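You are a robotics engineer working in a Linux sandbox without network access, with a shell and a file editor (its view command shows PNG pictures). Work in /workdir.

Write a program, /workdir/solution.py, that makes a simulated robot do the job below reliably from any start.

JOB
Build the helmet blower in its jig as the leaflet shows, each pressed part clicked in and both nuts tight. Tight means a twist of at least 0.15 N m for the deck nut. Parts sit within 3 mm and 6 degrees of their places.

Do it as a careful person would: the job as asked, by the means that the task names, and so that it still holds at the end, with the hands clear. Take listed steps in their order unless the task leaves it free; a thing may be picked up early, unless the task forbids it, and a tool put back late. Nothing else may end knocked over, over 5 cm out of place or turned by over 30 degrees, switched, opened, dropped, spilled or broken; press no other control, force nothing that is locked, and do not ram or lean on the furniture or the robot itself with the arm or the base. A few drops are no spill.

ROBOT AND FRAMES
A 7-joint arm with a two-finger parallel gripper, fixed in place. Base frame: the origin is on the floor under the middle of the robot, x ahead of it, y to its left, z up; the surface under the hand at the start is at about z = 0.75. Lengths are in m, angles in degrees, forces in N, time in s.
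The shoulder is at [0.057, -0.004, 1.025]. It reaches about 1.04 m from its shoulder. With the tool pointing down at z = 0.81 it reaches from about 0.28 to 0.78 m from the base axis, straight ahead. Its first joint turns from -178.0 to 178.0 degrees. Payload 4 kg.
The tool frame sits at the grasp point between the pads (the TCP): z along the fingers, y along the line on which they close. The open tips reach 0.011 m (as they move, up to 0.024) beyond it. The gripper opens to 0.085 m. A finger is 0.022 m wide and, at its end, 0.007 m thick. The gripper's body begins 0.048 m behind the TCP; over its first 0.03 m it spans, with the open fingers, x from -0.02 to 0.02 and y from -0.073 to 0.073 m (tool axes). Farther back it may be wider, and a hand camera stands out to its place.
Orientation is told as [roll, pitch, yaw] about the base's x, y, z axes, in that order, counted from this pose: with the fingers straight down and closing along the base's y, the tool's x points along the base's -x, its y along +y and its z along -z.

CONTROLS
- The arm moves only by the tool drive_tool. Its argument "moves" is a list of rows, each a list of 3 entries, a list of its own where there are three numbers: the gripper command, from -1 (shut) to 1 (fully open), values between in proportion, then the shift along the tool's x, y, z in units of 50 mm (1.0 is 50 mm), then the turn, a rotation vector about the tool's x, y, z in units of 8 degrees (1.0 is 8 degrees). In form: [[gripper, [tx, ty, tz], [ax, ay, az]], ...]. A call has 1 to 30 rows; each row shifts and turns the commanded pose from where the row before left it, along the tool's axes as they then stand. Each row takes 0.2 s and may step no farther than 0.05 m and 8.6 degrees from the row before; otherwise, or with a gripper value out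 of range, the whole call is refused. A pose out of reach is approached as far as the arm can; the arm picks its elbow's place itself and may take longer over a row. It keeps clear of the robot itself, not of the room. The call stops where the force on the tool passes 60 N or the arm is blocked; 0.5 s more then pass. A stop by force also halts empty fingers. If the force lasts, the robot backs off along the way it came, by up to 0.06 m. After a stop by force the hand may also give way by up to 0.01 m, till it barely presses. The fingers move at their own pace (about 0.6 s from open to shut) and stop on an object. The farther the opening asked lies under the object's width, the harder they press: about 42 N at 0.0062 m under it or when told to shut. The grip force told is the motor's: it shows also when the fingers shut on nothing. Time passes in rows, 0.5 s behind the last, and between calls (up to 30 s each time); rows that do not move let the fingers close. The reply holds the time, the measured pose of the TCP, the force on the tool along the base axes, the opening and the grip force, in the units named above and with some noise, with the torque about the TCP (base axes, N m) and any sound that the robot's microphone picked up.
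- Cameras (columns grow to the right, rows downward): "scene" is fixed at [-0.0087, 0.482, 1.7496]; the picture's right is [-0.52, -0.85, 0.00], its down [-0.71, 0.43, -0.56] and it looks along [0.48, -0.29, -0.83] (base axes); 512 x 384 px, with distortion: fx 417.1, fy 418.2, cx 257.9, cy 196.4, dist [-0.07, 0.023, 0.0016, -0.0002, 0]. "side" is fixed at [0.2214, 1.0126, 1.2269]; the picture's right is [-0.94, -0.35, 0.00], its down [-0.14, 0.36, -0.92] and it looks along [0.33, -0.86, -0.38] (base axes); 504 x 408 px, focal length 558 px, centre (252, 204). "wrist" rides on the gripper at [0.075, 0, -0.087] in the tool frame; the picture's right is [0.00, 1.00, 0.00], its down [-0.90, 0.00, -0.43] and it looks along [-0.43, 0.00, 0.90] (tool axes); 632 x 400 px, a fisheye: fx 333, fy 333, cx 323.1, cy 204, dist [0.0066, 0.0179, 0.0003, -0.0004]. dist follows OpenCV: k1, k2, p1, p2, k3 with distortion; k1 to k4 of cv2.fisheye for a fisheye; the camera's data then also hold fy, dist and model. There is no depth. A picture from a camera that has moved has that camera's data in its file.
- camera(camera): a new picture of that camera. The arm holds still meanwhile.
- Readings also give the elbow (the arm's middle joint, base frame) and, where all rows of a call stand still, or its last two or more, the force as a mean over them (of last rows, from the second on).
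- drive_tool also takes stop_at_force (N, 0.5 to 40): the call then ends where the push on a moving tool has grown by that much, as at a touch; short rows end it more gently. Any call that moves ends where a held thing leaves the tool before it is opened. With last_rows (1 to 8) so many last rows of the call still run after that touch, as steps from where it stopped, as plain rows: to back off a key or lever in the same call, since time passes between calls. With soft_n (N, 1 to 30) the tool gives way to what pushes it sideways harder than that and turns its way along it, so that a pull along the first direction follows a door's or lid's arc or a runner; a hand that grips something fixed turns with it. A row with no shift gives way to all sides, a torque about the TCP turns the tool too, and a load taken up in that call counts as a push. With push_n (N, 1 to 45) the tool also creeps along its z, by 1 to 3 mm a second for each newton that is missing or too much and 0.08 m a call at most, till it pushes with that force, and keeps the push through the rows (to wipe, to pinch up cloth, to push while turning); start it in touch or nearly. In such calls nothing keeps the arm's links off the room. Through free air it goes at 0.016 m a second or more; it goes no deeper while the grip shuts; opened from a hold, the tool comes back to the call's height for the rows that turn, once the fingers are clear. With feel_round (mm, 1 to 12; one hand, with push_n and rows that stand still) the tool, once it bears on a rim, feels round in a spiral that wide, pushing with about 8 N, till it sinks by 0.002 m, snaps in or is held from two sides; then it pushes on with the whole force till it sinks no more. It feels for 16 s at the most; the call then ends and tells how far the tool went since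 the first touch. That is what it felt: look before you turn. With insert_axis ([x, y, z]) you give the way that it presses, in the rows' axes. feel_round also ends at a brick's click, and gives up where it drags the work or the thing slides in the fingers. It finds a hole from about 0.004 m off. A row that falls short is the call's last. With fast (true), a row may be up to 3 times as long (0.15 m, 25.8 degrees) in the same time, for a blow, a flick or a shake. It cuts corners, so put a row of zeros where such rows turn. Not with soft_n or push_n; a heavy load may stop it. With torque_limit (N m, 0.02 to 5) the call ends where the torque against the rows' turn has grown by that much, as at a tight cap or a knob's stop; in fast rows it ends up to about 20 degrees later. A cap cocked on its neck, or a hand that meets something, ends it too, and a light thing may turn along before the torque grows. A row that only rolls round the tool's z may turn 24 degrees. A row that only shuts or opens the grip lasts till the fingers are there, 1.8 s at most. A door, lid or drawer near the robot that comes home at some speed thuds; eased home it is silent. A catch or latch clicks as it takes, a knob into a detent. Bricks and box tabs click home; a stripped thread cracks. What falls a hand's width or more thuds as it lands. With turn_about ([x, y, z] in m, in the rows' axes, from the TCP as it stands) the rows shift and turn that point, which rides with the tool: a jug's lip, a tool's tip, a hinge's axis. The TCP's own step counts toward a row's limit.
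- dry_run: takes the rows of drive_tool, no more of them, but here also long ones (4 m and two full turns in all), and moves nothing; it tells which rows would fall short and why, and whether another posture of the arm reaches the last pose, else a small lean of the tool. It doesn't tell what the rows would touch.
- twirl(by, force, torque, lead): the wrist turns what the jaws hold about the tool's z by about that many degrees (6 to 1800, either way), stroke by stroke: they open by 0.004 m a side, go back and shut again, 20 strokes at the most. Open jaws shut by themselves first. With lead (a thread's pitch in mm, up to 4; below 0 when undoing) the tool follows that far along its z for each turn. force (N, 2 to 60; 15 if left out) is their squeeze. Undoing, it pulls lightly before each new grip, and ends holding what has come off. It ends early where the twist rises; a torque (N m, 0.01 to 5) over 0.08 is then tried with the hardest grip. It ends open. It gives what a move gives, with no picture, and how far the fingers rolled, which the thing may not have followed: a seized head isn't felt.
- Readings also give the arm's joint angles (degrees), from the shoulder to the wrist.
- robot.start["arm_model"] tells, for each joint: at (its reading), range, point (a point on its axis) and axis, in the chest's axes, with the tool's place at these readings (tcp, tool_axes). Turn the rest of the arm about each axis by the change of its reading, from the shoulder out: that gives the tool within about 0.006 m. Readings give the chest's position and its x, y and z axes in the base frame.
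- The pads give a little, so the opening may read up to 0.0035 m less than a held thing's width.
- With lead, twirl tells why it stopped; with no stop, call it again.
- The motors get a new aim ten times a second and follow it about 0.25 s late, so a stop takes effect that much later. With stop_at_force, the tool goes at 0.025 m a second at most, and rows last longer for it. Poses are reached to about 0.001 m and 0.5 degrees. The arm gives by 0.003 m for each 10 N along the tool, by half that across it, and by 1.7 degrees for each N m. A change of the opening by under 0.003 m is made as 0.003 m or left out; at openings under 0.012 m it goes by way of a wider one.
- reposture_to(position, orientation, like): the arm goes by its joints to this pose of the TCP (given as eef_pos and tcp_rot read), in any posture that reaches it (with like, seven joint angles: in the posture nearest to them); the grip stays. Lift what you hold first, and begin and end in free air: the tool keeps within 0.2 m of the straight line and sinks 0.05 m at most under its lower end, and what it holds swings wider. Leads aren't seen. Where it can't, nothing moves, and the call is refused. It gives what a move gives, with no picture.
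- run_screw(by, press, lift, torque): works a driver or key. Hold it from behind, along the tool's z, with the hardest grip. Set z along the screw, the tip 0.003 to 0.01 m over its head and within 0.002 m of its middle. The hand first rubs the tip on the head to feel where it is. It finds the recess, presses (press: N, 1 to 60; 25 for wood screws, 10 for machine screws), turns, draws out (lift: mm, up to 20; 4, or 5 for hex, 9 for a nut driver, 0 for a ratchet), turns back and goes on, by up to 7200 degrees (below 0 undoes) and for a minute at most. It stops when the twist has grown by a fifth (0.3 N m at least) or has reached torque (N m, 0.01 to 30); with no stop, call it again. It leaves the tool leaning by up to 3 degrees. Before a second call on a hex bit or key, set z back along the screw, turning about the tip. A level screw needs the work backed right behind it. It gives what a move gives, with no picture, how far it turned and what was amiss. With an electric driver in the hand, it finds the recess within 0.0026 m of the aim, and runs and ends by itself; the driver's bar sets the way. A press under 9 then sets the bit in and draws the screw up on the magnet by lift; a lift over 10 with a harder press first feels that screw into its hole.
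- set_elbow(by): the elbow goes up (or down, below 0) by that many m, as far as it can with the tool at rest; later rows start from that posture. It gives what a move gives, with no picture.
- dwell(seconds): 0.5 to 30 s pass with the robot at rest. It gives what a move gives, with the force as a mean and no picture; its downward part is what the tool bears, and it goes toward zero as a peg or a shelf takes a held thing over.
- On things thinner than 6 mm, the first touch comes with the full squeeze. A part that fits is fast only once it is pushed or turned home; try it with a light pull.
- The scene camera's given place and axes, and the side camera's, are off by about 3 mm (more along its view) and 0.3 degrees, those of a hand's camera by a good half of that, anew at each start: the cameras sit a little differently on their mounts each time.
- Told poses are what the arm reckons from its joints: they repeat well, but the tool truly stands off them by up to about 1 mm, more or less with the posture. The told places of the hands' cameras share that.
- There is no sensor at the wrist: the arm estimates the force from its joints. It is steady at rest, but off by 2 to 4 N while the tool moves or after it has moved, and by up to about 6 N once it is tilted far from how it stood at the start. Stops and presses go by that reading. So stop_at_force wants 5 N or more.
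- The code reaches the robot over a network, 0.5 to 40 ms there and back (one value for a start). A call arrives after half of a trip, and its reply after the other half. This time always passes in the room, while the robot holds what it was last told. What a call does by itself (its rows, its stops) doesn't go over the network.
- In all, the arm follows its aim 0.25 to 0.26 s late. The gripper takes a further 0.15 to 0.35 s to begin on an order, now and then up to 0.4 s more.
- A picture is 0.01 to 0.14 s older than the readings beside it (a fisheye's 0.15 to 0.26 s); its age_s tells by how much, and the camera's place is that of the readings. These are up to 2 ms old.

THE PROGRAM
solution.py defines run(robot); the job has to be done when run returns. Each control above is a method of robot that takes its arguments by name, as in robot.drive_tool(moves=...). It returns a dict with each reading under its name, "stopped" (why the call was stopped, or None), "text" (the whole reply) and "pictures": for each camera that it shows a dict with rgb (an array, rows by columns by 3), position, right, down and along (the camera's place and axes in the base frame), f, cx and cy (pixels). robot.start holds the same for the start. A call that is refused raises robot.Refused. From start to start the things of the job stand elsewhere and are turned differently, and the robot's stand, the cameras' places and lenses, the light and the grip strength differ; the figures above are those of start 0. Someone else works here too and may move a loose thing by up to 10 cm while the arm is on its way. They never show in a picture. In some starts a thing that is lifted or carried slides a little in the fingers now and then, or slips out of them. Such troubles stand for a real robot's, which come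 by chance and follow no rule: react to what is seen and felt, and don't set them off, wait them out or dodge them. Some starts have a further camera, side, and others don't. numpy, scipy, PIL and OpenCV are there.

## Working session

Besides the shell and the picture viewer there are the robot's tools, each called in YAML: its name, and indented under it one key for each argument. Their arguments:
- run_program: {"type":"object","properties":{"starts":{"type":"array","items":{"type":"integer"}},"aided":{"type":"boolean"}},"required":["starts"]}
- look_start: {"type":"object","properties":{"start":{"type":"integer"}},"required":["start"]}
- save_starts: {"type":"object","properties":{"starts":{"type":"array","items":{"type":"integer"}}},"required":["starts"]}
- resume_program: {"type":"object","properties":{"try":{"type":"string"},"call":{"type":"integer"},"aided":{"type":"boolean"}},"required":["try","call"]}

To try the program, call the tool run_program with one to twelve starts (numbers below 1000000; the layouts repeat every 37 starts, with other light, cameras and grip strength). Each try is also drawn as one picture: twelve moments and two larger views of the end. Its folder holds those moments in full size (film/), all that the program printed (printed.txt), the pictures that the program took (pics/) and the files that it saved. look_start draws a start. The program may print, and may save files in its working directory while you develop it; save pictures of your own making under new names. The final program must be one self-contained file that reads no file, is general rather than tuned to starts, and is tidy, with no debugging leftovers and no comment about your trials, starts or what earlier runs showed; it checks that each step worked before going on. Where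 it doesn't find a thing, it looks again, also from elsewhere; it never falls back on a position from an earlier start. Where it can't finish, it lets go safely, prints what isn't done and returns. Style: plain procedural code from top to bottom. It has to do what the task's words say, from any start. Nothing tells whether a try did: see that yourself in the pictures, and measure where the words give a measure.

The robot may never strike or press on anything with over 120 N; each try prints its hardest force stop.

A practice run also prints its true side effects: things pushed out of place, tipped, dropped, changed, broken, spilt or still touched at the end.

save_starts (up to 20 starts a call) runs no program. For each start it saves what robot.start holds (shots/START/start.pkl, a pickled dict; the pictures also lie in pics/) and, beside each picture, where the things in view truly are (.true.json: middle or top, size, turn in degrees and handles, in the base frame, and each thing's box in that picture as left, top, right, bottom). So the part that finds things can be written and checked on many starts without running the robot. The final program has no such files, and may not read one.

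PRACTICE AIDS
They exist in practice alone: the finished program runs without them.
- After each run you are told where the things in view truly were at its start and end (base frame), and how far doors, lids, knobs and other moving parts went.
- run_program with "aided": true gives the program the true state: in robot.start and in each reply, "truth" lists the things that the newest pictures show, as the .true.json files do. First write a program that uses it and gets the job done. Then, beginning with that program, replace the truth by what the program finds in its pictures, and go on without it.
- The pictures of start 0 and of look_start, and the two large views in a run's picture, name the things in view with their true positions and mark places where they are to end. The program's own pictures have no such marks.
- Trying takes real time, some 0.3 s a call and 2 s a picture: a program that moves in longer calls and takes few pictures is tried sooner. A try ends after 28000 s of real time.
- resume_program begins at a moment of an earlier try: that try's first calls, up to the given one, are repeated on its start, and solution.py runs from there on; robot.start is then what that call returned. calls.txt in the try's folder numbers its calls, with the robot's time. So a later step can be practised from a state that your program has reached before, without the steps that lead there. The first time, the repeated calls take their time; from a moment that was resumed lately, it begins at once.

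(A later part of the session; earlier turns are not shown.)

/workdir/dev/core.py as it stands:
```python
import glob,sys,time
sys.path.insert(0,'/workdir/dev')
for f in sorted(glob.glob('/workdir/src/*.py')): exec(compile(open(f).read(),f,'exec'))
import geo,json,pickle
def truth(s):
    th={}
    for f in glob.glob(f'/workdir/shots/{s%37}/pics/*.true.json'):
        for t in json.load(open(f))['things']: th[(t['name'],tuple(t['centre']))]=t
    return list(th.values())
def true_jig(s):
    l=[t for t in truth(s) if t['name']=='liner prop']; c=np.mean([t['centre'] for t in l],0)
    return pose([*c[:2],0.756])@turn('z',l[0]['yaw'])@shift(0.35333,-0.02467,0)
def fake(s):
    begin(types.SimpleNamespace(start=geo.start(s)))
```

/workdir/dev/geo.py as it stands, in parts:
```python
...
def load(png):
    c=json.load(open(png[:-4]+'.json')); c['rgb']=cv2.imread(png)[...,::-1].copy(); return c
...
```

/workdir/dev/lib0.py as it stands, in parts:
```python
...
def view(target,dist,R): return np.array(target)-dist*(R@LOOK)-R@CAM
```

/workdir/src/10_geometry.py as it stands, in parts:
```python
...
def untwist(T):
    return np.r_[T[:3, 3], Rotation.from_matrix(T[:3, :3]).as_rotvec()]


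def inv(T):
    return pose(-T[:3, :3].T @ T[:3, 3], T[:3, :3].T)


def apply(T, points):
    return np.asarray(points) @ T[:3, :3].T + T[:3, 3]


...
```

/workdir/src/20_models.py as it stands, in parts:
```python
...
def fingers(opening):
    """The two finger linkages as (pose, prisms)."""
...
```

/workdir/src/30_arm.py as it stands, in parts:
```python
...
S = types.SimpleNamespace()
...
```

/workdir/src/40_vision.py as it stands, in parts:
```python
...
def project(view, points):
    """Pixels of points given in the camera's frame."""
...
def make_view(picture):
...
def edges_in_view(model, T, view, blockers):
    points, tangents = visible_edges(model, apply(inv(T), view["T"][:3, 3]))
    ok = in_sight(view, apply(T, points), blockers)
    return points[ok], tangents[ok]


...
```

run_program:
  starts: [0,1,4,10,11,15,19,22,26,29,30,32]

```text
start 0: the program ran to its end; ended at 53 s after 38 calls; force stops 0; side effects: none; picture: runs/008_start0/film.png
truly, at the start (base frame, m): air filter middle [0.562, -0.115, 0.78], turned -90.0 degrees; air filter middle [0.562, -0.16, 0.78], turned -90.0 degrees; blower deck middle [0.472, 0.228, 0.785], turned 167.0 degrees; heater ring middle [0.562, -0.22, 0.771], turned -90.0 degrees; fan motor middle [0.477, -0.12, 0.777], turned -90.0 degrees; fan middle [0.48, -0.196, 0.767], turned -90.0 degrees; thermal cutout middle [0.477, -0.265, 0.77], turned -90.0 degrees; timer middle [0.455, -0.336, 0.766], turned 125.0 degrees; deck nut middle [0.493, 0.353, 0.762], turned -171.0 degrees; deck nut middle [0.478, 0.472, 0.756], turned 35.0 degrees; air duct middle [0.562, -0.3, 0.801], turned -90.0 degrees; nozzle guard middle [0.438, -0.409, 0.772], turned -98.0 degrees; timer wheel middle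 [0.504, -0.397, 0.763], turned 102.0 degrees; liner prop middle [0.53, 0.355, 0.798], turned -90.0 degrees; liner prop middle [0.58, 0.355, 0.798], turned -90.0 degrees; liner prop middle [0.53, 0.41, 0.798], turned -90.0 degrees
truly, at the end (base frame, m): air filter middle [0.562, -0.115, 0.78], turned -90.0 degrees; air filter middle [0.562, -0.16, 0.78], turned -90.0 degrees; blower deck middle [0.472, 0.228, 0.785], turned 167.0 degrees; heater ring middle [0.562, -0.22, 0.771], turned -90.0 degrees; fan motor middle [0.477, -0.12, 0.777], turned -90.0 degrees; fan middle [0.48, -0.196, 0.767], turned -90.0 degrees; thermal cutout middle [0.477, -0.265, 0.77], turned -90.0 degrees; timer middle [0.455, -0.336, 0.766], turned 125.0 degrees; deck nut middle [0.493, 0.353, 0.762], turned -171.0 degrees; deck nut middle [0.478, 0.472, 0.756], turned 35.0 degrees; air duct middle [0.562, -0.3, 0.801], turned -90.0 degrees; nozzle guard middle [0.438, -0.409, 0.772], turned -98.0 degrees; timer wheel middle [0.504, -0.397, 0.763], turned 102.0 degrees; liner prop middle [0.53, 0.355, 0.798], turned -90.0 degrees; liner prop middle [0.58, 0.355, 0.798], turned -90.0 degrees; liner prop middle [0.53, 0.41, 0.798], turned -90.0 degrees

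start 1: the program ran to its end; ended at 54 s after 38 calls; force stops 0; side effects: none; picture: runs/008_start1/film.png
truly, at the start (base frame, m): air filter middle [0.387, -0.479, 0.78], turned -135.0 degrees; air filter middle [0.355, -0.51, 0.78], turned -135.0 degrees; blower deck middle [0.535, -0.172, 0.785], turned 42.0 degrees; heater ring middle [0.313, -0.553, 0.771], turned -135.0 degrees; fan motor middle [0.475, -0.495, 0.765], turned -106.0 degrees; fan middle [0.288, -0.467, 0.767], turned 48.0 degrees; thermal cutout middle [0.221, -0.525, 0.77], turned -135.0 degrees; timer middle [0.122, -0.654, 0.765], turned 89.0 degrees; deck nut middle [0.703, 0.025, 0.759], turned -121.0 degrees; deck nut middle [0.808, -0.089, 0.762], turned 142.0 degrees; air duct middle [0.256, -0.609, 0.801], turned -135.0 degrees; nozzle guard middle [0.194, -0.699, 0.774], turned 20.0 degrees; timer wheel middle [0.159, -0.578, 0.763], turned -147.0 degrees; liner prop middle [0.697, -0.124, 0.798], turned -135.0 degrees; liner prop middle [0.732, -0.159, 0.798], turned -135.0 degrees; liner prop middle [0.735, -0.085, 0.798], turned -135.0 degrees
truly, at the end (base frame, m): air filter middle [0.387, -0.479, 0.78], turned -135.0 degrees; air filter middle [0.355, -0.51, 0.78], turned -135.0 degrees; blower deck middle [0.535, -0.172, 0.785], turned 42.0 degrees; heater ring middle [0.313, -0.553, 0.771], turned -135.0 degrees; fan motor middle [0.475, -0.495, 0.765], turned -106.0 degrees; fan middle [0.288, -0.467, 0.767], turned 48.0 degrees; thermal cutout middle [0.221, -0.525, 0.77], turned -135.0 degrees; timer middle [0.122, -0.654, 0.765], turned 89.0 degrees; deck nut middle [0.703, 0.025, 0.759], turned -121.0 degrees; deck nut middle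 [0.808, -0.089, 0.762], turned 142.0 degrees; air duct middle [0.256, -0.609, 0.801], turned -135.0 degrees; nozzle guard middle [0.194, -0.699, 0.774], turned 20.0 degrees; timer wheel middle [0.159, -0.578, 0.763], turned -147.0 degrees; liner prop middle [0.697, -0.124, 0.798], turned -135.0 degrees; liner prop middle [0.732, -0.159, 0.798], turned -135.0 degrees; liner prop middle [0.735, -0.085, 0.798], turned -135.0 degrees

start 4: the program ran to its end; ended at 54 s after 38 calls; force stops 0; side effects: none; picture: runs/008_start4/film.png
truly, at the start (base frame, m): air filter middle [0.53, -0.193, 0.78], turned 91.0 degrees; air filter middle [0.562, -0.26, 0.78], turned -90.0 degrees; blower deck middle [0.444, 0.139, 0.785], turned -16.0 degrees; heater ring middle [0.562, -0.32, 0.771], turned -90.0 degrees; fan motor middle [0.669, -0.125, 0.765], turned 164.0 degrees; fan middle [0.48, -0.296, 0.767], turned -90.0 degrees; thermal cutout middle [0.501, -0.351, 0.763], turned -43.0 degrees; timer middle [0.429, -0.406, 0.763], turned 178.0 degrees; deck nut middle [0.477, 0.313, 0.762], turned -148.0 degrees; deck nut middle [0.573, 0.353, 0.762], turned -163.0 degrees; air duct middle [0.562, -0.4, 0.801], turned -90.0 degrees; nozzle guard middle [0.533, -0.494, 0.774], turned -94.0 degrees; timer wheel middle [0.603, -0.502, 0.763], turned -5.0 degrees; liner prop middle [0.53, 0.255, 0.798], turned -90.0 degrees; liner prop middle [0.58, 0.255, 0.798], turned -90.0 degrees; liner prop middle [0.53, 0.31, 0.798], turned -90.0 degrees
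truly, at the end (base frame, m): air filter middle [0.53, -0.193, 0.78], turned 91.0 degrees; air filter middle [0.562, -0.26, 0.78], turned -90.0 degrees; blower deck middle [0.444, 0.139, 0.785], turned -16.0 degrees; heater ring middle [0.562, -0.32, 0.771], turned -90.0 degrees; fan motor middle [0.669, -0.125, 0.765], turned 164.0 degrees; fan middle [0.48, -0.296, 0.767], turned -90.0 degrees; thermal cutout middle [0.501, -0.351, 0.763], turned -43.0 degrees; timer middle [0.429, -0.406, 0.763], turned 178.0 degrees; deck nut middle [0.477, 0.313, 0.762], turned -148.0 degrees; deck nut middle [0.573, 0.353, 0.762], turned -163.0 degrees; air duct middle [0.562, -0.4, 0.801], turned -90.0 degrees; nozzle guard middle [0.533, -0.494, 0.774], turned -94.0 degrees; timer wheel middle [0.603, -0.502, 0.763], turned -5.0 degrees; liner prop middle [0.53, 0.255, 0.798], turned -90.0 degrees; liner prop middle [0.58, 0.255, 0.798], turned -90.0 degrees; liner prop middle [0.53, 0.31, 0.798], turned -90.0 degrees

start 10: the program ran to its end; ended at 53 s after 38 calls; force stops 0; side effects: none; picture: runs/008_start10/film.png
truly, at the start (base frame, m): air filter middle [0.423, -0.623, 0.756], turned -27.0 degrees; air filter middle [0.284, -0.652, 0.78], turned -135.0 degrees; blower deck middle [0.534, -0.346, 0.785], turned -135.0 degrees; heater ring middle [0.274, -0.699, 0.771], turned 50.0 degrees; fan motor middle [0.253, -0.564, 0.777], turned -135.0 degrees; fan middle [0.201, -0.619, 0.767], turned -135.0 degrees; thermal cutout middle [0.162, -0.706, 0.763], turned -31.0 degrees; timer middle [0.03, -0.719, 0.766], turned -150.0 degrees; deck nut middle [0.47, -0.277, 0.756], turned -164.0 degrees; deck nut middle [0.6, -0.211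, 0.762], turned 104.0 degrees; air duct middle [0.221, -0.733, 0.784], turned 40.0 degrees; nozzle guard middle [0.136, -0.769, 0.774], turned -50.0 degrees; timer wheel middle [0.115, -0.698, 0.763], turned -54.0 degrees; liner prop middle [0.626, -0.265, 0.798], turned -135.0 degrees; liner prop middle [0.661, -0.3, 0.798], turned -135.0 degrees; liner prop middle [0.665, -0.226, 0.798], turned -135.0 degrees
truly, at the end (base frame, m): air filter middle [0.423, -0.623, 0.756], turned -27.0 degrees; air filter middle [0.284, -0.652, 0.78], turned -135.0 degrees; blower deck middle [0.534, -0.346, 0.785], turned -135.0 degrees; heater ring middle [0.274, -0.699, 0.771], turned 50.0 degrees; fan motor middle [0.253, -0.564, 0.777], turned -135.0 degrees; fan middle [0.201, -0.619, 0.767], turned -135.0 degrees; thermal cutout middle [0.162, -0.706, 0.763], turned -31.0 degrees; timer middle [0.03, -0.719, 0.766], turned -150.0 degrees; deck nut middle [0.47, -0.277, 0.756], turned -164.0 degrees; deck nut middle [0.6, -0.211, 0.762], turned 104.0 degrees; air duct middle [0.221, -0.733, 0.784], turned 40.0 degrees; nozzle guard middle [0.136, -0.769, 0.774], turned -50.0 degrees; timer wheel middle [0.115, -0.698, 0.763], turned -54.0 degrees; liner prop middle [0.626, -0.265, 0.798], turned -135.0 degrees; liner prop middle [0.661, -0.3, 0.798], turned -135.0 degrees; liner prop middle [0.665, -0.226, 0.798], turned -135.0 degrees

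start 11: the program ran to its end; ended at 55 s after 38 calls; force stops 0; side effects: none; picture: runs/008_start11/film.png
truly, at the start (base frame, m): air filter middle [0.544, -0.197, 0.78], turned 88.0 degrees; air filter middle [0.562, -0.26, 0.78], turned -90.0 degrees; blower deck middle [0.522, 0.133, 0.785], turned -90.0 degrees; heater ring middle [0.562, -0.32, 0.771], turned -90.0 degrees; fan motor middle [0.481, -0.209, 0.771], turned 7.0 degrees; fan middle [0.48, -0.296, 0.767], turned -90.0 degrees; thermal cutout middle [0.477, -0.365, 0.77], turned -90.0 degrees; timer middle [0.461, -0.463, 0.766], turned 25.0 degrees; deck nut middle [0.427, 0.255, 0.756], turned 179.0 degrees; deck nut middle [0.471, 0.357, 0.762], turned 14.0 degrees; air duct middle [0.534, -0.389, 0.784], turned 173.0 degrees; nozzle guard middle [0.521, -0.478, 0.774], turned -179.0 degrees; timer wheel middle [0.462, -0.515, 0.763], turned -123.0 degrees; liner prop middle [0.53, 0.255, 0.798], turned -90.0 degrees; liner prop middle [0.58, 0.255, 0.798], turned -90.0 degrees; liner prop middle [0.53, 0.31, 0.798], turned -90.0 degrees
truly, at the end (base frame, m): air filter middle [0.544, -0.197, 0.78], turned 88.0 degrees; air filter middle [0.562, -0.26, 0.78], turned -90.0 degrees; blower deck middle [0.522, 0.133, 0.785], turned -90.0 degrees; heater ring middle [0.562, -0.32, 0.771], turned -90.0 degrees; fan motor middle [0.481, -0.209, 0.771], turned 7.0 degrees; fan middle [0.48, -0.296, 0.767], turned -90.0 degrees; thermal cutout middle [0.477, -0.365, 0.77], turned -90.0 degrees; timer middle [0.461, -0.463, 0.766], turned 25.0 degrees; deck nut middle [0.427, 0.255, 0.756], turned 179.0 degrees; deck nut middle [0.471, 0.357, 0.762], turned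 14.0 degrees; air duct middle [0.534, -0.389, 0.784], turned 173.0 degrees; nozzle guard middle [0.521, -0.478, 0.774], turned -179.0 degrees; timer wheel middle [0.462, -0.515, 0.763], turned -123.0 degrees; liner prop middle [0.53, 0.255, 0.798], turned -90.0 degrees; liner prop middle [0.58, 0.255, 0.798], turned -90.0 degrees; liner prop middle [0.53, 0.31, 0.798], turned -90.0 degrees

start 15: the program ran to its end; ended at 53 s after 38 calls; force stops 0; side effects: none; picture: runs/008_start15/film.png
truly, at the start (base frame, m): air filter middle [0.352, -0.514, 0.78], turned -135.0 degrees; air filter middle [0.32, -0.546, 0.78], turned -135.0 degrees; blower deck middle [0.496, -0.186, 0.785], turned -79.0 degrees; heater ring middle [0.267, -0.589, 0.771], turned 42.0 degrees; fan motor middle [0.288, -0.457, 0.777], turned -135.0 degrees; fan middle [0.237, -0.513, 0.767], turned -135.0 degrees; thermal cutout middle [0.186, -0.546, 0.763], turned -7.0 degrees; timer middle [0.146, -0.599, 0.79], turned -135.0 degrees; deck nut middle [0.691, -0.025, 0.756], turned -81.0 degrees; deck nut middle [0.752, -0.106, 0.762], turned -62.0 degrees; air duct middle [0.207, -0.638, 0.784], turned 134.0 degrees; nozzle guard middle [0.097, -0.698, 0.773], turned -47.0 degrees; timer wheel middle [0.098, -0.614, 0.763], turned -104.0 degrees; liner prop middle [0.661, -0.159, 0.798], turned -135.0 degrees; liner prop middle [0.697, -0.194, 0.798], turned -135.0 degrees; liner prop middle [0.7, -0.12, 0.798], turned -135.0 degrees
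truly, at the end (base frame, m): air filter middle [0.352, -0.514, 0.78], turned -135.0 degrees; air filter middle [0.32, -0.546, 0.78], turned -135.0 degrees; blower deck middle [0.496, -0.186, 0.785], turned -79.0 degrees; heater ring middle [0.267, -0.589, 0.771], turned 42.0 degrees; fan motor middle [0.288, -0.457, 0.777], turned -135.0 degrees; fan middle [0.237, -0.513, 0.767], turned -135.0 degrees; thermal cutout middle [0.186, -0.546, 0.763], turned -7.0 degrees; timer middle [0.146, -0.599, 0.79], turned -135.0 degrees; deck nut middle [0.691, -0.025, 0.756], turned -81.0 degrees; deck nut middle [0.752, -0.106, 0.762], turned -62.0 degrees; air duct middle [0.207, -0.638, 0.784], turned 134.0 degrees; nozzle guard middle [0.097, -0.698, 0.773], turned -47.0 degrees; timer wheel middle [0.098, -0.614, 0.763], turned -104.0 degrees; liner prop middle [0.661, -0.159, 0.798], turned -135.0 degrees; liner prop middle [0.697, -0.194, 0.798], turned -135.0 degrees; liner prop middle [0.7, -0.12, 0.798], turned -135.0 degrees

start 19: the program ran to its end; ended at 54 s after 38 calls; force stops 0; side effects: none; picture: runs/008_start19/film.png
truly, at the start (base frame, m): air filter middle [0.352, -0.585, 0.78], turned -135.0 degrees; air filter middle [0.32, -0.617, 0.78], turned -135.0 degrees; blower deck middle [0.483, -0.285, 0.785], turned -44.0 degrees; heater ring middle [0.277, -0.659, 0.771], turned -135.0 degrees; fan motor middle [0.489, -0.574, 0.765], turned 120.0 degrees; fan middle [0.237, -0.584, 0.767], turned -135.0 degrees; thermal cutout middle [0.141, -0.643, 0.763], turned 129.0 degrees; timer middle [0.167, -0.694, 0.766], turned 97.0 degrees; deck nut middle [0.617, -0.262, 0.762], turned -44.0 degrees; deck nut middle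 [0.631, -0.132, 0.762], turned -108.0 degrees; air duct middle [0.221, -0.716, 0.801], turned -135.0 degrees; nozzle guard middle [0.104, -0.789, 0.772], turned -59.0 degrees; timer wheel middle [0.059, -0.738, 0.76], turned 171.0 degrees; liner prop middle [0.661, -0.23, 0.798], turned -135.0 degrees; liner prop middle [0.697, -0.265, 0.798], turned -135.0 degrees; liner prop middle [0.7, -0.191, 0.798], turned -135.0 degrees
truly, at the end (base frame, m): air filter middle [0.352, -0.585, 0.78], turned -135.0 degrees; air filter middle [0.32, -0.617, 0.78], turned -135.0 degrees; blower deck middle [0.483, -0.285, 0.785], turned -44.0 degrees; heater ring middle [0.277, -0.659, 0.771], turned -135.0 degrees; fan motor middle [0.489, -0.574, 0.765], turned 120.0 degrees; fan middle [0.237, -0.584, 0.767], turned -135.0 degrees; thermal cutout middle [0.141, -0.643, 0.763], turned 129.0 degrees; timer middle [0.167, -0.694, 0.766], turned 97.0 degrees; deck nut middle [0.617, -0.262, 0.762], turned -44.0 degrees; deck nut middle [0.631, -0.132, 0.762], turned -108.0 degrees; air duct middle [0.221, -0.716, 0.801], turned -135.0 degrees; nozzle guard middle [0.104, -0.789, 0.772], turned -59.0 degrees; timer wheel middle [0.059, -0.738, 0.76], turned 171.0 degrees; liner prop middle [0.661, -0.23, 0.798], turned -135.0 degrees; liner prop middle [0.697, -0.265, 0.798], turned -135.0 degrees; liner prop middle [0.7, -0.191, 0.798], turned -135.0 degrees

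start 22: the program ran to its end; ended at 53 s after 38 calls; force stops 0; side effects: none; picture: runs/008_start22/film.png
truly, at the start (base frame, m): air filter middle [0.387, -0.479, 0.78], turned -135.0 degrees; air filter middle [0.355, -0.51, 0.78], turned -135.0 degrees; blower deck middle [0.569, -0.196, 0.785], turned -72.0 degrees; heater ring middle [0.313, -0.553, 0.771], turned -135.0 degrees; fan motor middle [0.547, -0.451, 0.765], turned -110.0 degrees; fan middle [0.322, -0.419, 0.767], turned -23.0 degrees; thermal cutout middle [0.227, -0.536, 0.763], turned -78.0 degrees; timer middle [0.159, -0.56, 0.766], turned 8.0 degrees; deck nut middle [0.656, -0.018, 0.756], turned 58.0 degrees; deck nut middle [0.718, -0.048, 0.762], turned 129.0 degrees; air duct middle [0.256, -0.609, 0.801], turned -135.0 degrees; nozzle guard middle [0.183, -0.648, 0.774], turned -59.0 degrees; timer wheel middle [0.204, -0.579, 0.763], turned 16.0 degrees; liner prop middle [0.697, -0.124, 0.798], turned -135.0 degrees; liner prop middle [0.732, -0.159, 0.798], turned -135.0 degrees; liner prop middle [0.735, -0.085, 0.798], turned -135.0 degrees
truly, at the end (base frame, m): air filter middle [0.387, -0.479, 0.78], turned -135.0 degrees; air filter middle [0.355, -0.51, 0.78], turned -135.0 degrees; blower deck middle [0.569, -0.196, 0.785], turned -72.0 degrees; heater ring middle [0.313, -0.553, 0.771], turned -135.0 degrees; fan motor middle [0.547, -0.451, 0.765], turned -110.0 degrees; fan middle [0.322, -0.419, 0.767], turned -23.0 degrees; thermal cutout middle [0.227, -0.536, 0.763], turned -78.0 degrees; timer middle [0.159, -0.56, 0.766], turned 8.0 degrees; deck nut middle [0.656, -0.018, 0.756], turned 58.0 degrees; deck nut middle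 [0.718, -0.048, 0.762], turned 129.0 degrees; air duct middle [0.256, -0.609, 0.801], turned -135.0 degrees; nozzle guard middle [0.183, -0.648, 0.774], turned -59.0 degrees; timer wheel middle [0.204, -0.579, 0.763], turned 16.0 degrees; liner prop middle [0.697, -0.124, 0.798], turned -135.0 degrees; liner prop middle [0.732, -0.159, 0.798], turned -135.0 degrees; liner prop middle [0.735, -0.085, 0.798], turned -135.0 degrees

start 26: the program ran to its end; ended at 54 s after 38 calls; force stops 0; side effects: none; picture: runs/008_start26/film.png
truly, at the start (base frame, m): air filter middle [0.524, -0.484, 0.774], turned 135.0 degrees; air filter middle [0.355, -0.581, 0.78], turned -135.0 degrees; blower deck middle [0.583, -0.265, 0.785], turned 38.0 degrees; heater ring middle [0.313, -0.624, 0.771], turned -135.0 degrees; fan motor middle [0.344, -0.489, 0.771], turned -121.0 degrees; fan middle [0.248, -0.534, 0.767], turned -44.0 degrees; thermal cutout middle [0.283, -0.582, 0.763], turned 24.0 degrees; timer middle [0.147, -0.595, 0.763], turned 168.0 degrees; deck nut middle [0.658, -0.14, 0.762], turned 139.0 degrees; deck nut middle [0.729, -0.08, 0.762], turned -21.0 degrees; air duct middle [0.256, -0.68, 0.801], turned -135.0 degrees; nozzle guard middle [0.196, -0.74, 0.774], turned -135.0 degrees; timer wheel middle [0.115, -0.667, 0.763], turned -82.0 degrees; liner prop middle [0.697, -0.194, 0.798], turned -135.0 degrees; liner prop middle [0.732, -0.23, 0.798], turned -135.0 degrees; liner prop middle [0.735, -0.155, 0.798], turned -135.0 degrees
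truly, at the end (base frame, m): air filter middle [0.524, -0.484, 0.774], turned 135.0 degrees; air filter middle [0.355, -0.581, 0.78], turned -135.0 degrees; blower deck middle [0.583, -0.265, 0.785], turned 38.0 degrees; heater ring middle [0.313, -0.624, 0.771], turned -135.0 degrees; fan motor middle [0.344, -0.489, 0.771], turned -121.0 degrees; fan middle [0.248, -0.534, 0.767], turned -44.0 degrees; thermal cutout middle [0.283, -0.582, 0.763], turned 24.0 degrees; timer middle [0.147, -0.595, 0.763], turned 168.0 degrees; deck nut middle [0.658, -0.14, 0.762], turned 139.0 degrees; deck nut middle [0.729, -0.08, 0.762], turned -21.0 degrees; air duct middle [0.256, -0.68, 0.801], turned -135.0 degrees; nozzle guard middle [0.196, -0.74, 0.774], turned -135.0 degrees; timer wheel middle [0.115, -0.667, 0.763], turned -82.0 degrees; liner prop middle [0.697, -0.194, 0.798], turned -135.0 degrees; liner prop middle [0.732, -0.23, 0.798], turned -135.0 degrees; liner prop middle [0.735, -0.155, 0.798], turned -135.0 degrees

start 29: the program ran to its end; ended at 50 s after 38 calls; force stops 0; side effects: none; picture: runs/008_start29/film.png
truly, at the start (base frame, m): air filter middle [0.214, -0.708, 0.78], turned -134.0 degrees; air filter middle [0.284, -0.652, 0.78], turned -135.0 degrees; blower deck middle [0.463, -0.278, 0.785], turned 100.0 degrees; heater ring middle [0.235, -0.663, 0.771], turned 129.0 degrees; fan motor middle [0.489, -0.557, 0.765], turned -120.0 degrees; fan middle [0.236, -0.565, 0.767], turned -62.0 degrees; thermal cutout middle [0.193, -0.631, 0.763], turned -141.0 degrees; timer middle [0.098, -0.683, 0.766], turned -141.0 degrees; deck nut middle [0.566, -0.381, 0.762], turned 16.0 degrees; deck nut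 middle [0.52, -0.45, 0.762], turned -1.0 degrees; air duct middle [0.173, -0.749, 0.784], turned 60.0 degrees; nozzle guard middle [0.057, -0.812, 0.772], turned -25.0 degrees; timer wheel middle [0.047, -0.698, 0.757], turned -166.0 degrees; liner prop middle [0.626, -0.265, 0.798], turned -135.0 degrees; liner prop middle [0.661, -0.3, 0.798], turned -135.0 degrees; liner prop middle [0.665, -0.226, 0.798], turned -135.0 degrees
truly, at the end (base frame, m): air filter middle [0.214, -0.708, 0.78], turned -134.0 degrees; air filter middle [0.284, -0.652, 0.78], turned -135.0 degrees; blower deck middle [0.463, -0.278, 0.785], turned 100.0 degrees; heater ring middle [0.235, -0.663, 0.771], turned 129.0 degrees; fan motor middle [0.489, -0.557, 0.765], turned -120.0 degrees; fan middle [0.236, -0.565, 0.767], turned -62.0 degrees; thermal cutout middle [0.193, -0.631, 0.763], turned -141.0 degrees; timer middle [0.098, -0.683, 0.766], turned -141.0 degrees; deck nut middle [0.566, -0.381, 0.762], turned 16.0 degrees; deck nut middle [0.52, -0.45, 0.762], turned -1.0 degrees; air duct middle [0.173, -0.749, 0.784], turned 60.0 degrees; nozzle guard middle [0.057, -0.812, 0.772], turned -25.0 degrees; timer wheel middle [0.047, -0.698, 0.757], turned -166.0 degrees; liner prop middle [0.626, -0.265, 0.798], turned -135.0 degrees; liner prop middle [0.661, -0.3, 0.798], turned -135.0 degrees; liner prop middle [0.665, -0.226, 0.798], turned -135.0 degrees

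start 30: the program ran to its end; ended at 50 s after 38 calls; force stops 0; side effects: none; picture: runs/008_start30/film.png
truly, at the start (base frame, m): air filter middle [0.387, -0.549, 0.78], turned -135.0 degrees; air filter middle [0.355, -0.581, 0.78], turned -135.0 degrees; blower deck middle [0.569, -0.271, 0.785], turned -41.0 degrees; heater ring middle [0.313, -0.624, 0.771], turned -135.0 degrees; fan motor middle [0.578, -0.47, 0.765], turned -52.0 degrees; fan middle [0.272, -0.548, 0.767], turned -135.0 degrees; thermal cutout middle [0.216, -0.581, 0.763], turned 25.0 degrees; timer middle [0.243, -0.742, 0.766], turned -46.0 degrees; deck nut middle [0.795, -0.128, 0.759], turned 36.0 degrees; deck nut middle [0.708, -0.061, 0.762], turned -99.0 degrees; air duct middle [0.256, -0.68, 0.801], turned -135.0 degrees; nozzle guard middle [0.173, -0.703, 0.774], turned -132.0 degrees; timer wheel middle [0.096, -0.708, 0.757], turned 166.0 degrees; liner prop middle [0.697, -0.194, 0.798], turned -135.0 degrees; liner prop middle [0.732, -0.23, 0.798], turned -135.0 degrees; liner prop middle [0.735, -0.155, 0.798], turned -135.0 degrees
truly, at the end (base frame, m): air filter middle [0.387, -0.549, 0.78], turned -135.0 degrees; air filter middle [0.355, -0.581, 0.78], turned -135.0 degrees; blower deck middle [0.569, -0.271, 0.785], turned -41.0 degrees; heater ring middle [0.313, -0.624, 0.771], turned -135.0 degrees; fan motor middle [0.578, -0.47, 0.765], turned -52.0 degrees; fan middle [0.272, -0.548, 0.767], turned -135.0 degrees; thermal cutout middle [0.216, -0.581, 0.763], turned 25.0 degrees; timer middle [0.243, -0.742, 0.766], turned -46.0 degrees; deck nut middle [0.795, -0.128, 0.759], turned 36.0 degrees; deck nut middle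 [0.708, -0.061, 0.762], turned -99.0 degrees; air duct middle [0.256, -0.68, 0.801], turned -135.0 degrees; nozzle guard middle [0.173, -0.703, 0.774], turned -132.0 degrees; timer wheel middle [0.096, -0.708, 0.757], turned 166.0 degrees; liner prop middle [0.697, -0.194, 0.798], turned -135.0 degrees; liner prop middle [0.732, -0.23, 0.798], turned -135.0 degrees; liner prop middle [0.735, -0.155, 0.798], turned -135.0 degrees

start 32: the program ran to its end; ended at 53 s after 38 calls; force stops 0; side effects: none; picture: runs/008_start32/film.png
truly, at the start (base frame, m): air filter middle [0.491, -0.486, 0.774], turned 122.0 degrees; air filter middle [0.284, -0.581, 0.78], turned -135.0 degrees; blower deck middle [0.534, -0.275, 0.785], turned -135.0 degrees; heater ring middle [0.254, -0.636, 0.771], turned 167.0 degrees; fan motor middle [0.249, -0.488, 0.771], turned -80.0 degrees; fan middle [0.201, -0.548, 0.767], turned -135.0 degrees; thermal cutout middle [0.392, -0.555, 0.76], turned 172.0 degrees; timer middle [0.07, -0.691, 0.766], turned -148.0 degrees; deck nut middle [0.507, -0.167, 0.756], turned -116.0 degrees; deck nut middle [0.704, -0.137, 0.762], turned -143.0 degrees; air duct middle [0.185, -0.68, 0.801], turned -135.0 degrees; nozzle guard middle [0.11, -0.771, 0.774], turned -79.0 degrees; timer wheel middle [0.027, -0.677, 0.763], turned 169.0 degrees; liner prop middle [0.626, -0.194, 0.798], turned -135.0 degrees; liner prop middle [0.661, -0.23, 0.798], turned -135.0 degrees; liner prop middle [0.665, -0.155, 0.798], turned -135.0 degrees
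truly, at the end (base frame, m): air filter middle [0.491, -0.486, 0.774], turned 122.0 degrees; air filter middle [0.284, -0.581, 0.78], turned -135.0 degrees; blower deck middle [0.534, -0.275, 0.785], turned -135.0 degrees; heater ring middle [0.254, -0.636, 0.771], turned 167.0 degrees; fan motor middle [0.249, -0.488, 0.771], turned -80.0 degrees; fan middle [0.201, -0.548, 0.767], turned -135.0 degrees; thermal cutout middle [0.392, -0.555, 0.76], turned 172.0 degrees; timer middle [0.07, -0.691, 0.766], turned -148.0 degrees; deck nut middle [0.507, -0.167, 0.756], turned -116.0 degrees; deck nut middle [0.704, -0.137, 0.762], turned -143.0 degrees; air duct middle [0.185, -0.68, 0.801], turned -135.0 degrees; nozzle guard middle [0.11, -0.771, 0.774], turned -79.0 degrees; timer wheel middle [0.027, -0.677, 0.763], turned 169.0 degrees; liner prop middle [0.626, -0.194, 0.798], turned -135.0 degrees; liner prop middle [0.661, -0.23, 0.798], turned -135.0 degrees; liner prop middle [0.665, -0.155, 0.798], turned -135.0 degrees
```

```bash
cd /workdir; tail -qn1 runs/008_*/log.txt
cat > dev/data.py <<'E'
# offline access to a run's wrist pictures as views
import os
def run_views(run,calib=True):
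    d=glob.glob(f'/workdir/runs/{run}')[0]; s=int(d.split('start')[-1]); 
    fake(s%37 if s>39 else s)
    looks=pickle.load(open(d+'/looks.pkl','rb')); fs=sorted(glob.glob(d+'/pics/*wrist.png'))[-len(looks):]
    if os.path.exists(d+'/calib.npy'): S.jig,S.mount=np.load(d+'/calib.npy')
    else: S.jig,S.mount=looks[-1]['jig'],looks[-1]['mount']
    out=[]
    for f,l in zip(fs,looks):
        v=make_view(geo.load(f)); v['T']=v['told']@S.mount; v['tool']=l['tool']; v['hand']=[(l['tool']@T,p) for T,p in fingers(l['width'])]; v['look']=l; out.append(v)
    return out
def overlay(view,items,scale=3,centre=None,half=60):
    im=view['rgb'][...,::-1]; im=(255*(im/255.)**0.7).astype(np.uint8)
    o=np.zeros(2)
    if centre is not None:
        c=project(view,apply(inv(view['T']),centre)); o=np.round(c-half); im=cv2.warpAffine(im,np.array([[1,0,-o[0]],[0,1,-o[1]]]),(2*half,2*half))
    im=cv2.resize(im,None,fx=scale,fy=scale,interpolation=cv2.INTER_CUBIC)
    for k,(T,m) in enumerate(items):
        p,_=edges_in_view(m,T,view,[])
        for q in (project(view,apply(inv(view['T'])@T,p))-o+0.5)*scale-0.5: cv2.circle(im,(int(q[0]*4),int(q[1]*4)),3,[(0,255,0),(255,0,255),(0,255,255)][k%3],-1,cv2.LINE_AA,2)
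    return im
def sheet(ims,cols,f='a'):
    ims=list(ims)
    while len(ims)%cols: ims.append(ims[0]*0)
    cv2.imwrite(f'/workdir/tmp/{f}.png',np.vstack([np.hstack(ims[i:i+cols]) for i in range(0,len(ims),cols)]))
E
echo "exec(open('/workdir/dev/data.py').read())" >> dev/core.py
cat > dev/t2.py <<'E'
exec(open('/workdir/dev/core.py').read())
ims=[]
for s in (0,1,4,10,11,15,19,22,26,29,30,32):
    V=run_views(f'008_start{s}')
    print(s,np.round((apply(inv(true_jig(s)),S.jig[:3,3]))*1e3,1),np.round(untwist(inv(true_jig(s))@S.jig)[3:]*57.3,2),end=' | ')
    ims.append(cv2.resize(V[5]['rgb'][...,::-1],None,fx=0.8,fy=0.8))
sheet(ims,3)
E
python3 dev/t2.py
```

```text
[38 53s 97r] [ 0.52  0.02  0.76  0.    0.   -1.57] [ 0.09 -0.99 -0.46  0.24  1.89  1.33] 53.0 97
[38 54s 113r] [ 0.45 -0.35  0.76  0.    0.   -2.35] [ 0.72 -0.26 -4.09 -1.88  0.64 -0.73] 53.6 113
[38 52s 113r] [ 0.38 -0.5   0.76 -0.   -0.   -2.36] [ 0.2   0.01 -1.25 -0.23  0.11  0.07] 52.5 113
[38 55s 113r] [ 0.52 -0.08  0.76  0.    0.   -1.58] [ 0.07  1.1   2.   -0.98  0.22 -0.28] 54.6 113
[38 53s 109r] [ 0.42 -0.39  0.76 -0.    0.   -2.36] [ 1.5   1.33  0.29  0.32  1.74 -0.15] 53.0 109
[38 54s 110r] [ 0.42 -0.46  0.76 -0.   -0.   -2.36] [ 1.02  1.1   1.15  0.18  0.31 -1.18] 54.4 110
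[38 53s 96r] [ 0.45 -0.35  0.76 -0.   -0.   -2.36] [ 0.91  1.02  1.39 -0.32  1.35  0.3 ] 53.4 96
[38 54s 110r] [ 0.45 -0.42  0.76 -0.    0.   -2.35] [ 0.74 -0.28 -0.39  1.3   2.15  0.93] 54.3 110
[38 50s 111r] [ 0.38 -0.5   0.76  0.   -0.   -2.35] [-0.47  0.34  0.96 -0.72  1.31 -0.07] 50.5 111
[38 50s 114r] [ 0.46 -0.43  0.76  0.    0.   -2.36] [ 0.9   0.17  0.38 -0.25  1.85  1.08] 50.3 114
[38 53s 112r] [ 0.38 -0.42  0.76  0.    0.   -2.36] [ 0.26 -0.25  0.85  0.82  2.64  1.39] 53.2 112
[38 54s 110r] [ 0.52 -0.08  0.76  0.   -0.   -1.57] [-0.25  0.69 -1.64 -2.34  0.37 -0.86] 53.7 110
0 [0.7 0.8 0.9] [0.01 0.02 0.19] | 1 [ 0.2 -0.9 -0.1] [-0.01  0.01  0.07] | 4 [ 0.2 -0.1  0.2] [ 0.04 -0.01 -0.06] | 10 [-0.5 -0.1  0.4] [ 0.   -0.   -0.08] | 11 [1.4 0.6 1.2] [-0.01  0.02 -0.26] | 15 [0.4 0.4 0.8] [-0.02 -0.02 -0.14] | 19 [0.6 0.3 0.3] [ 0.   -0.   -0.03] | 22 [ 0.2 -0.9  0.6] [ 0.01 -0.02 -0.02] | 26 [-0.3 -0.3  0.5] [-0.01 -0.    0.09] | 29 [-0.7  1.4  0.1] [0.01 0.02 0.29] | 30 [-2.6  2.2  0. ] [-0.    0.03 -0.08] | 32 [-0.4 -0.7  0.6] [-0.02  0.02 -0.13] | 
```

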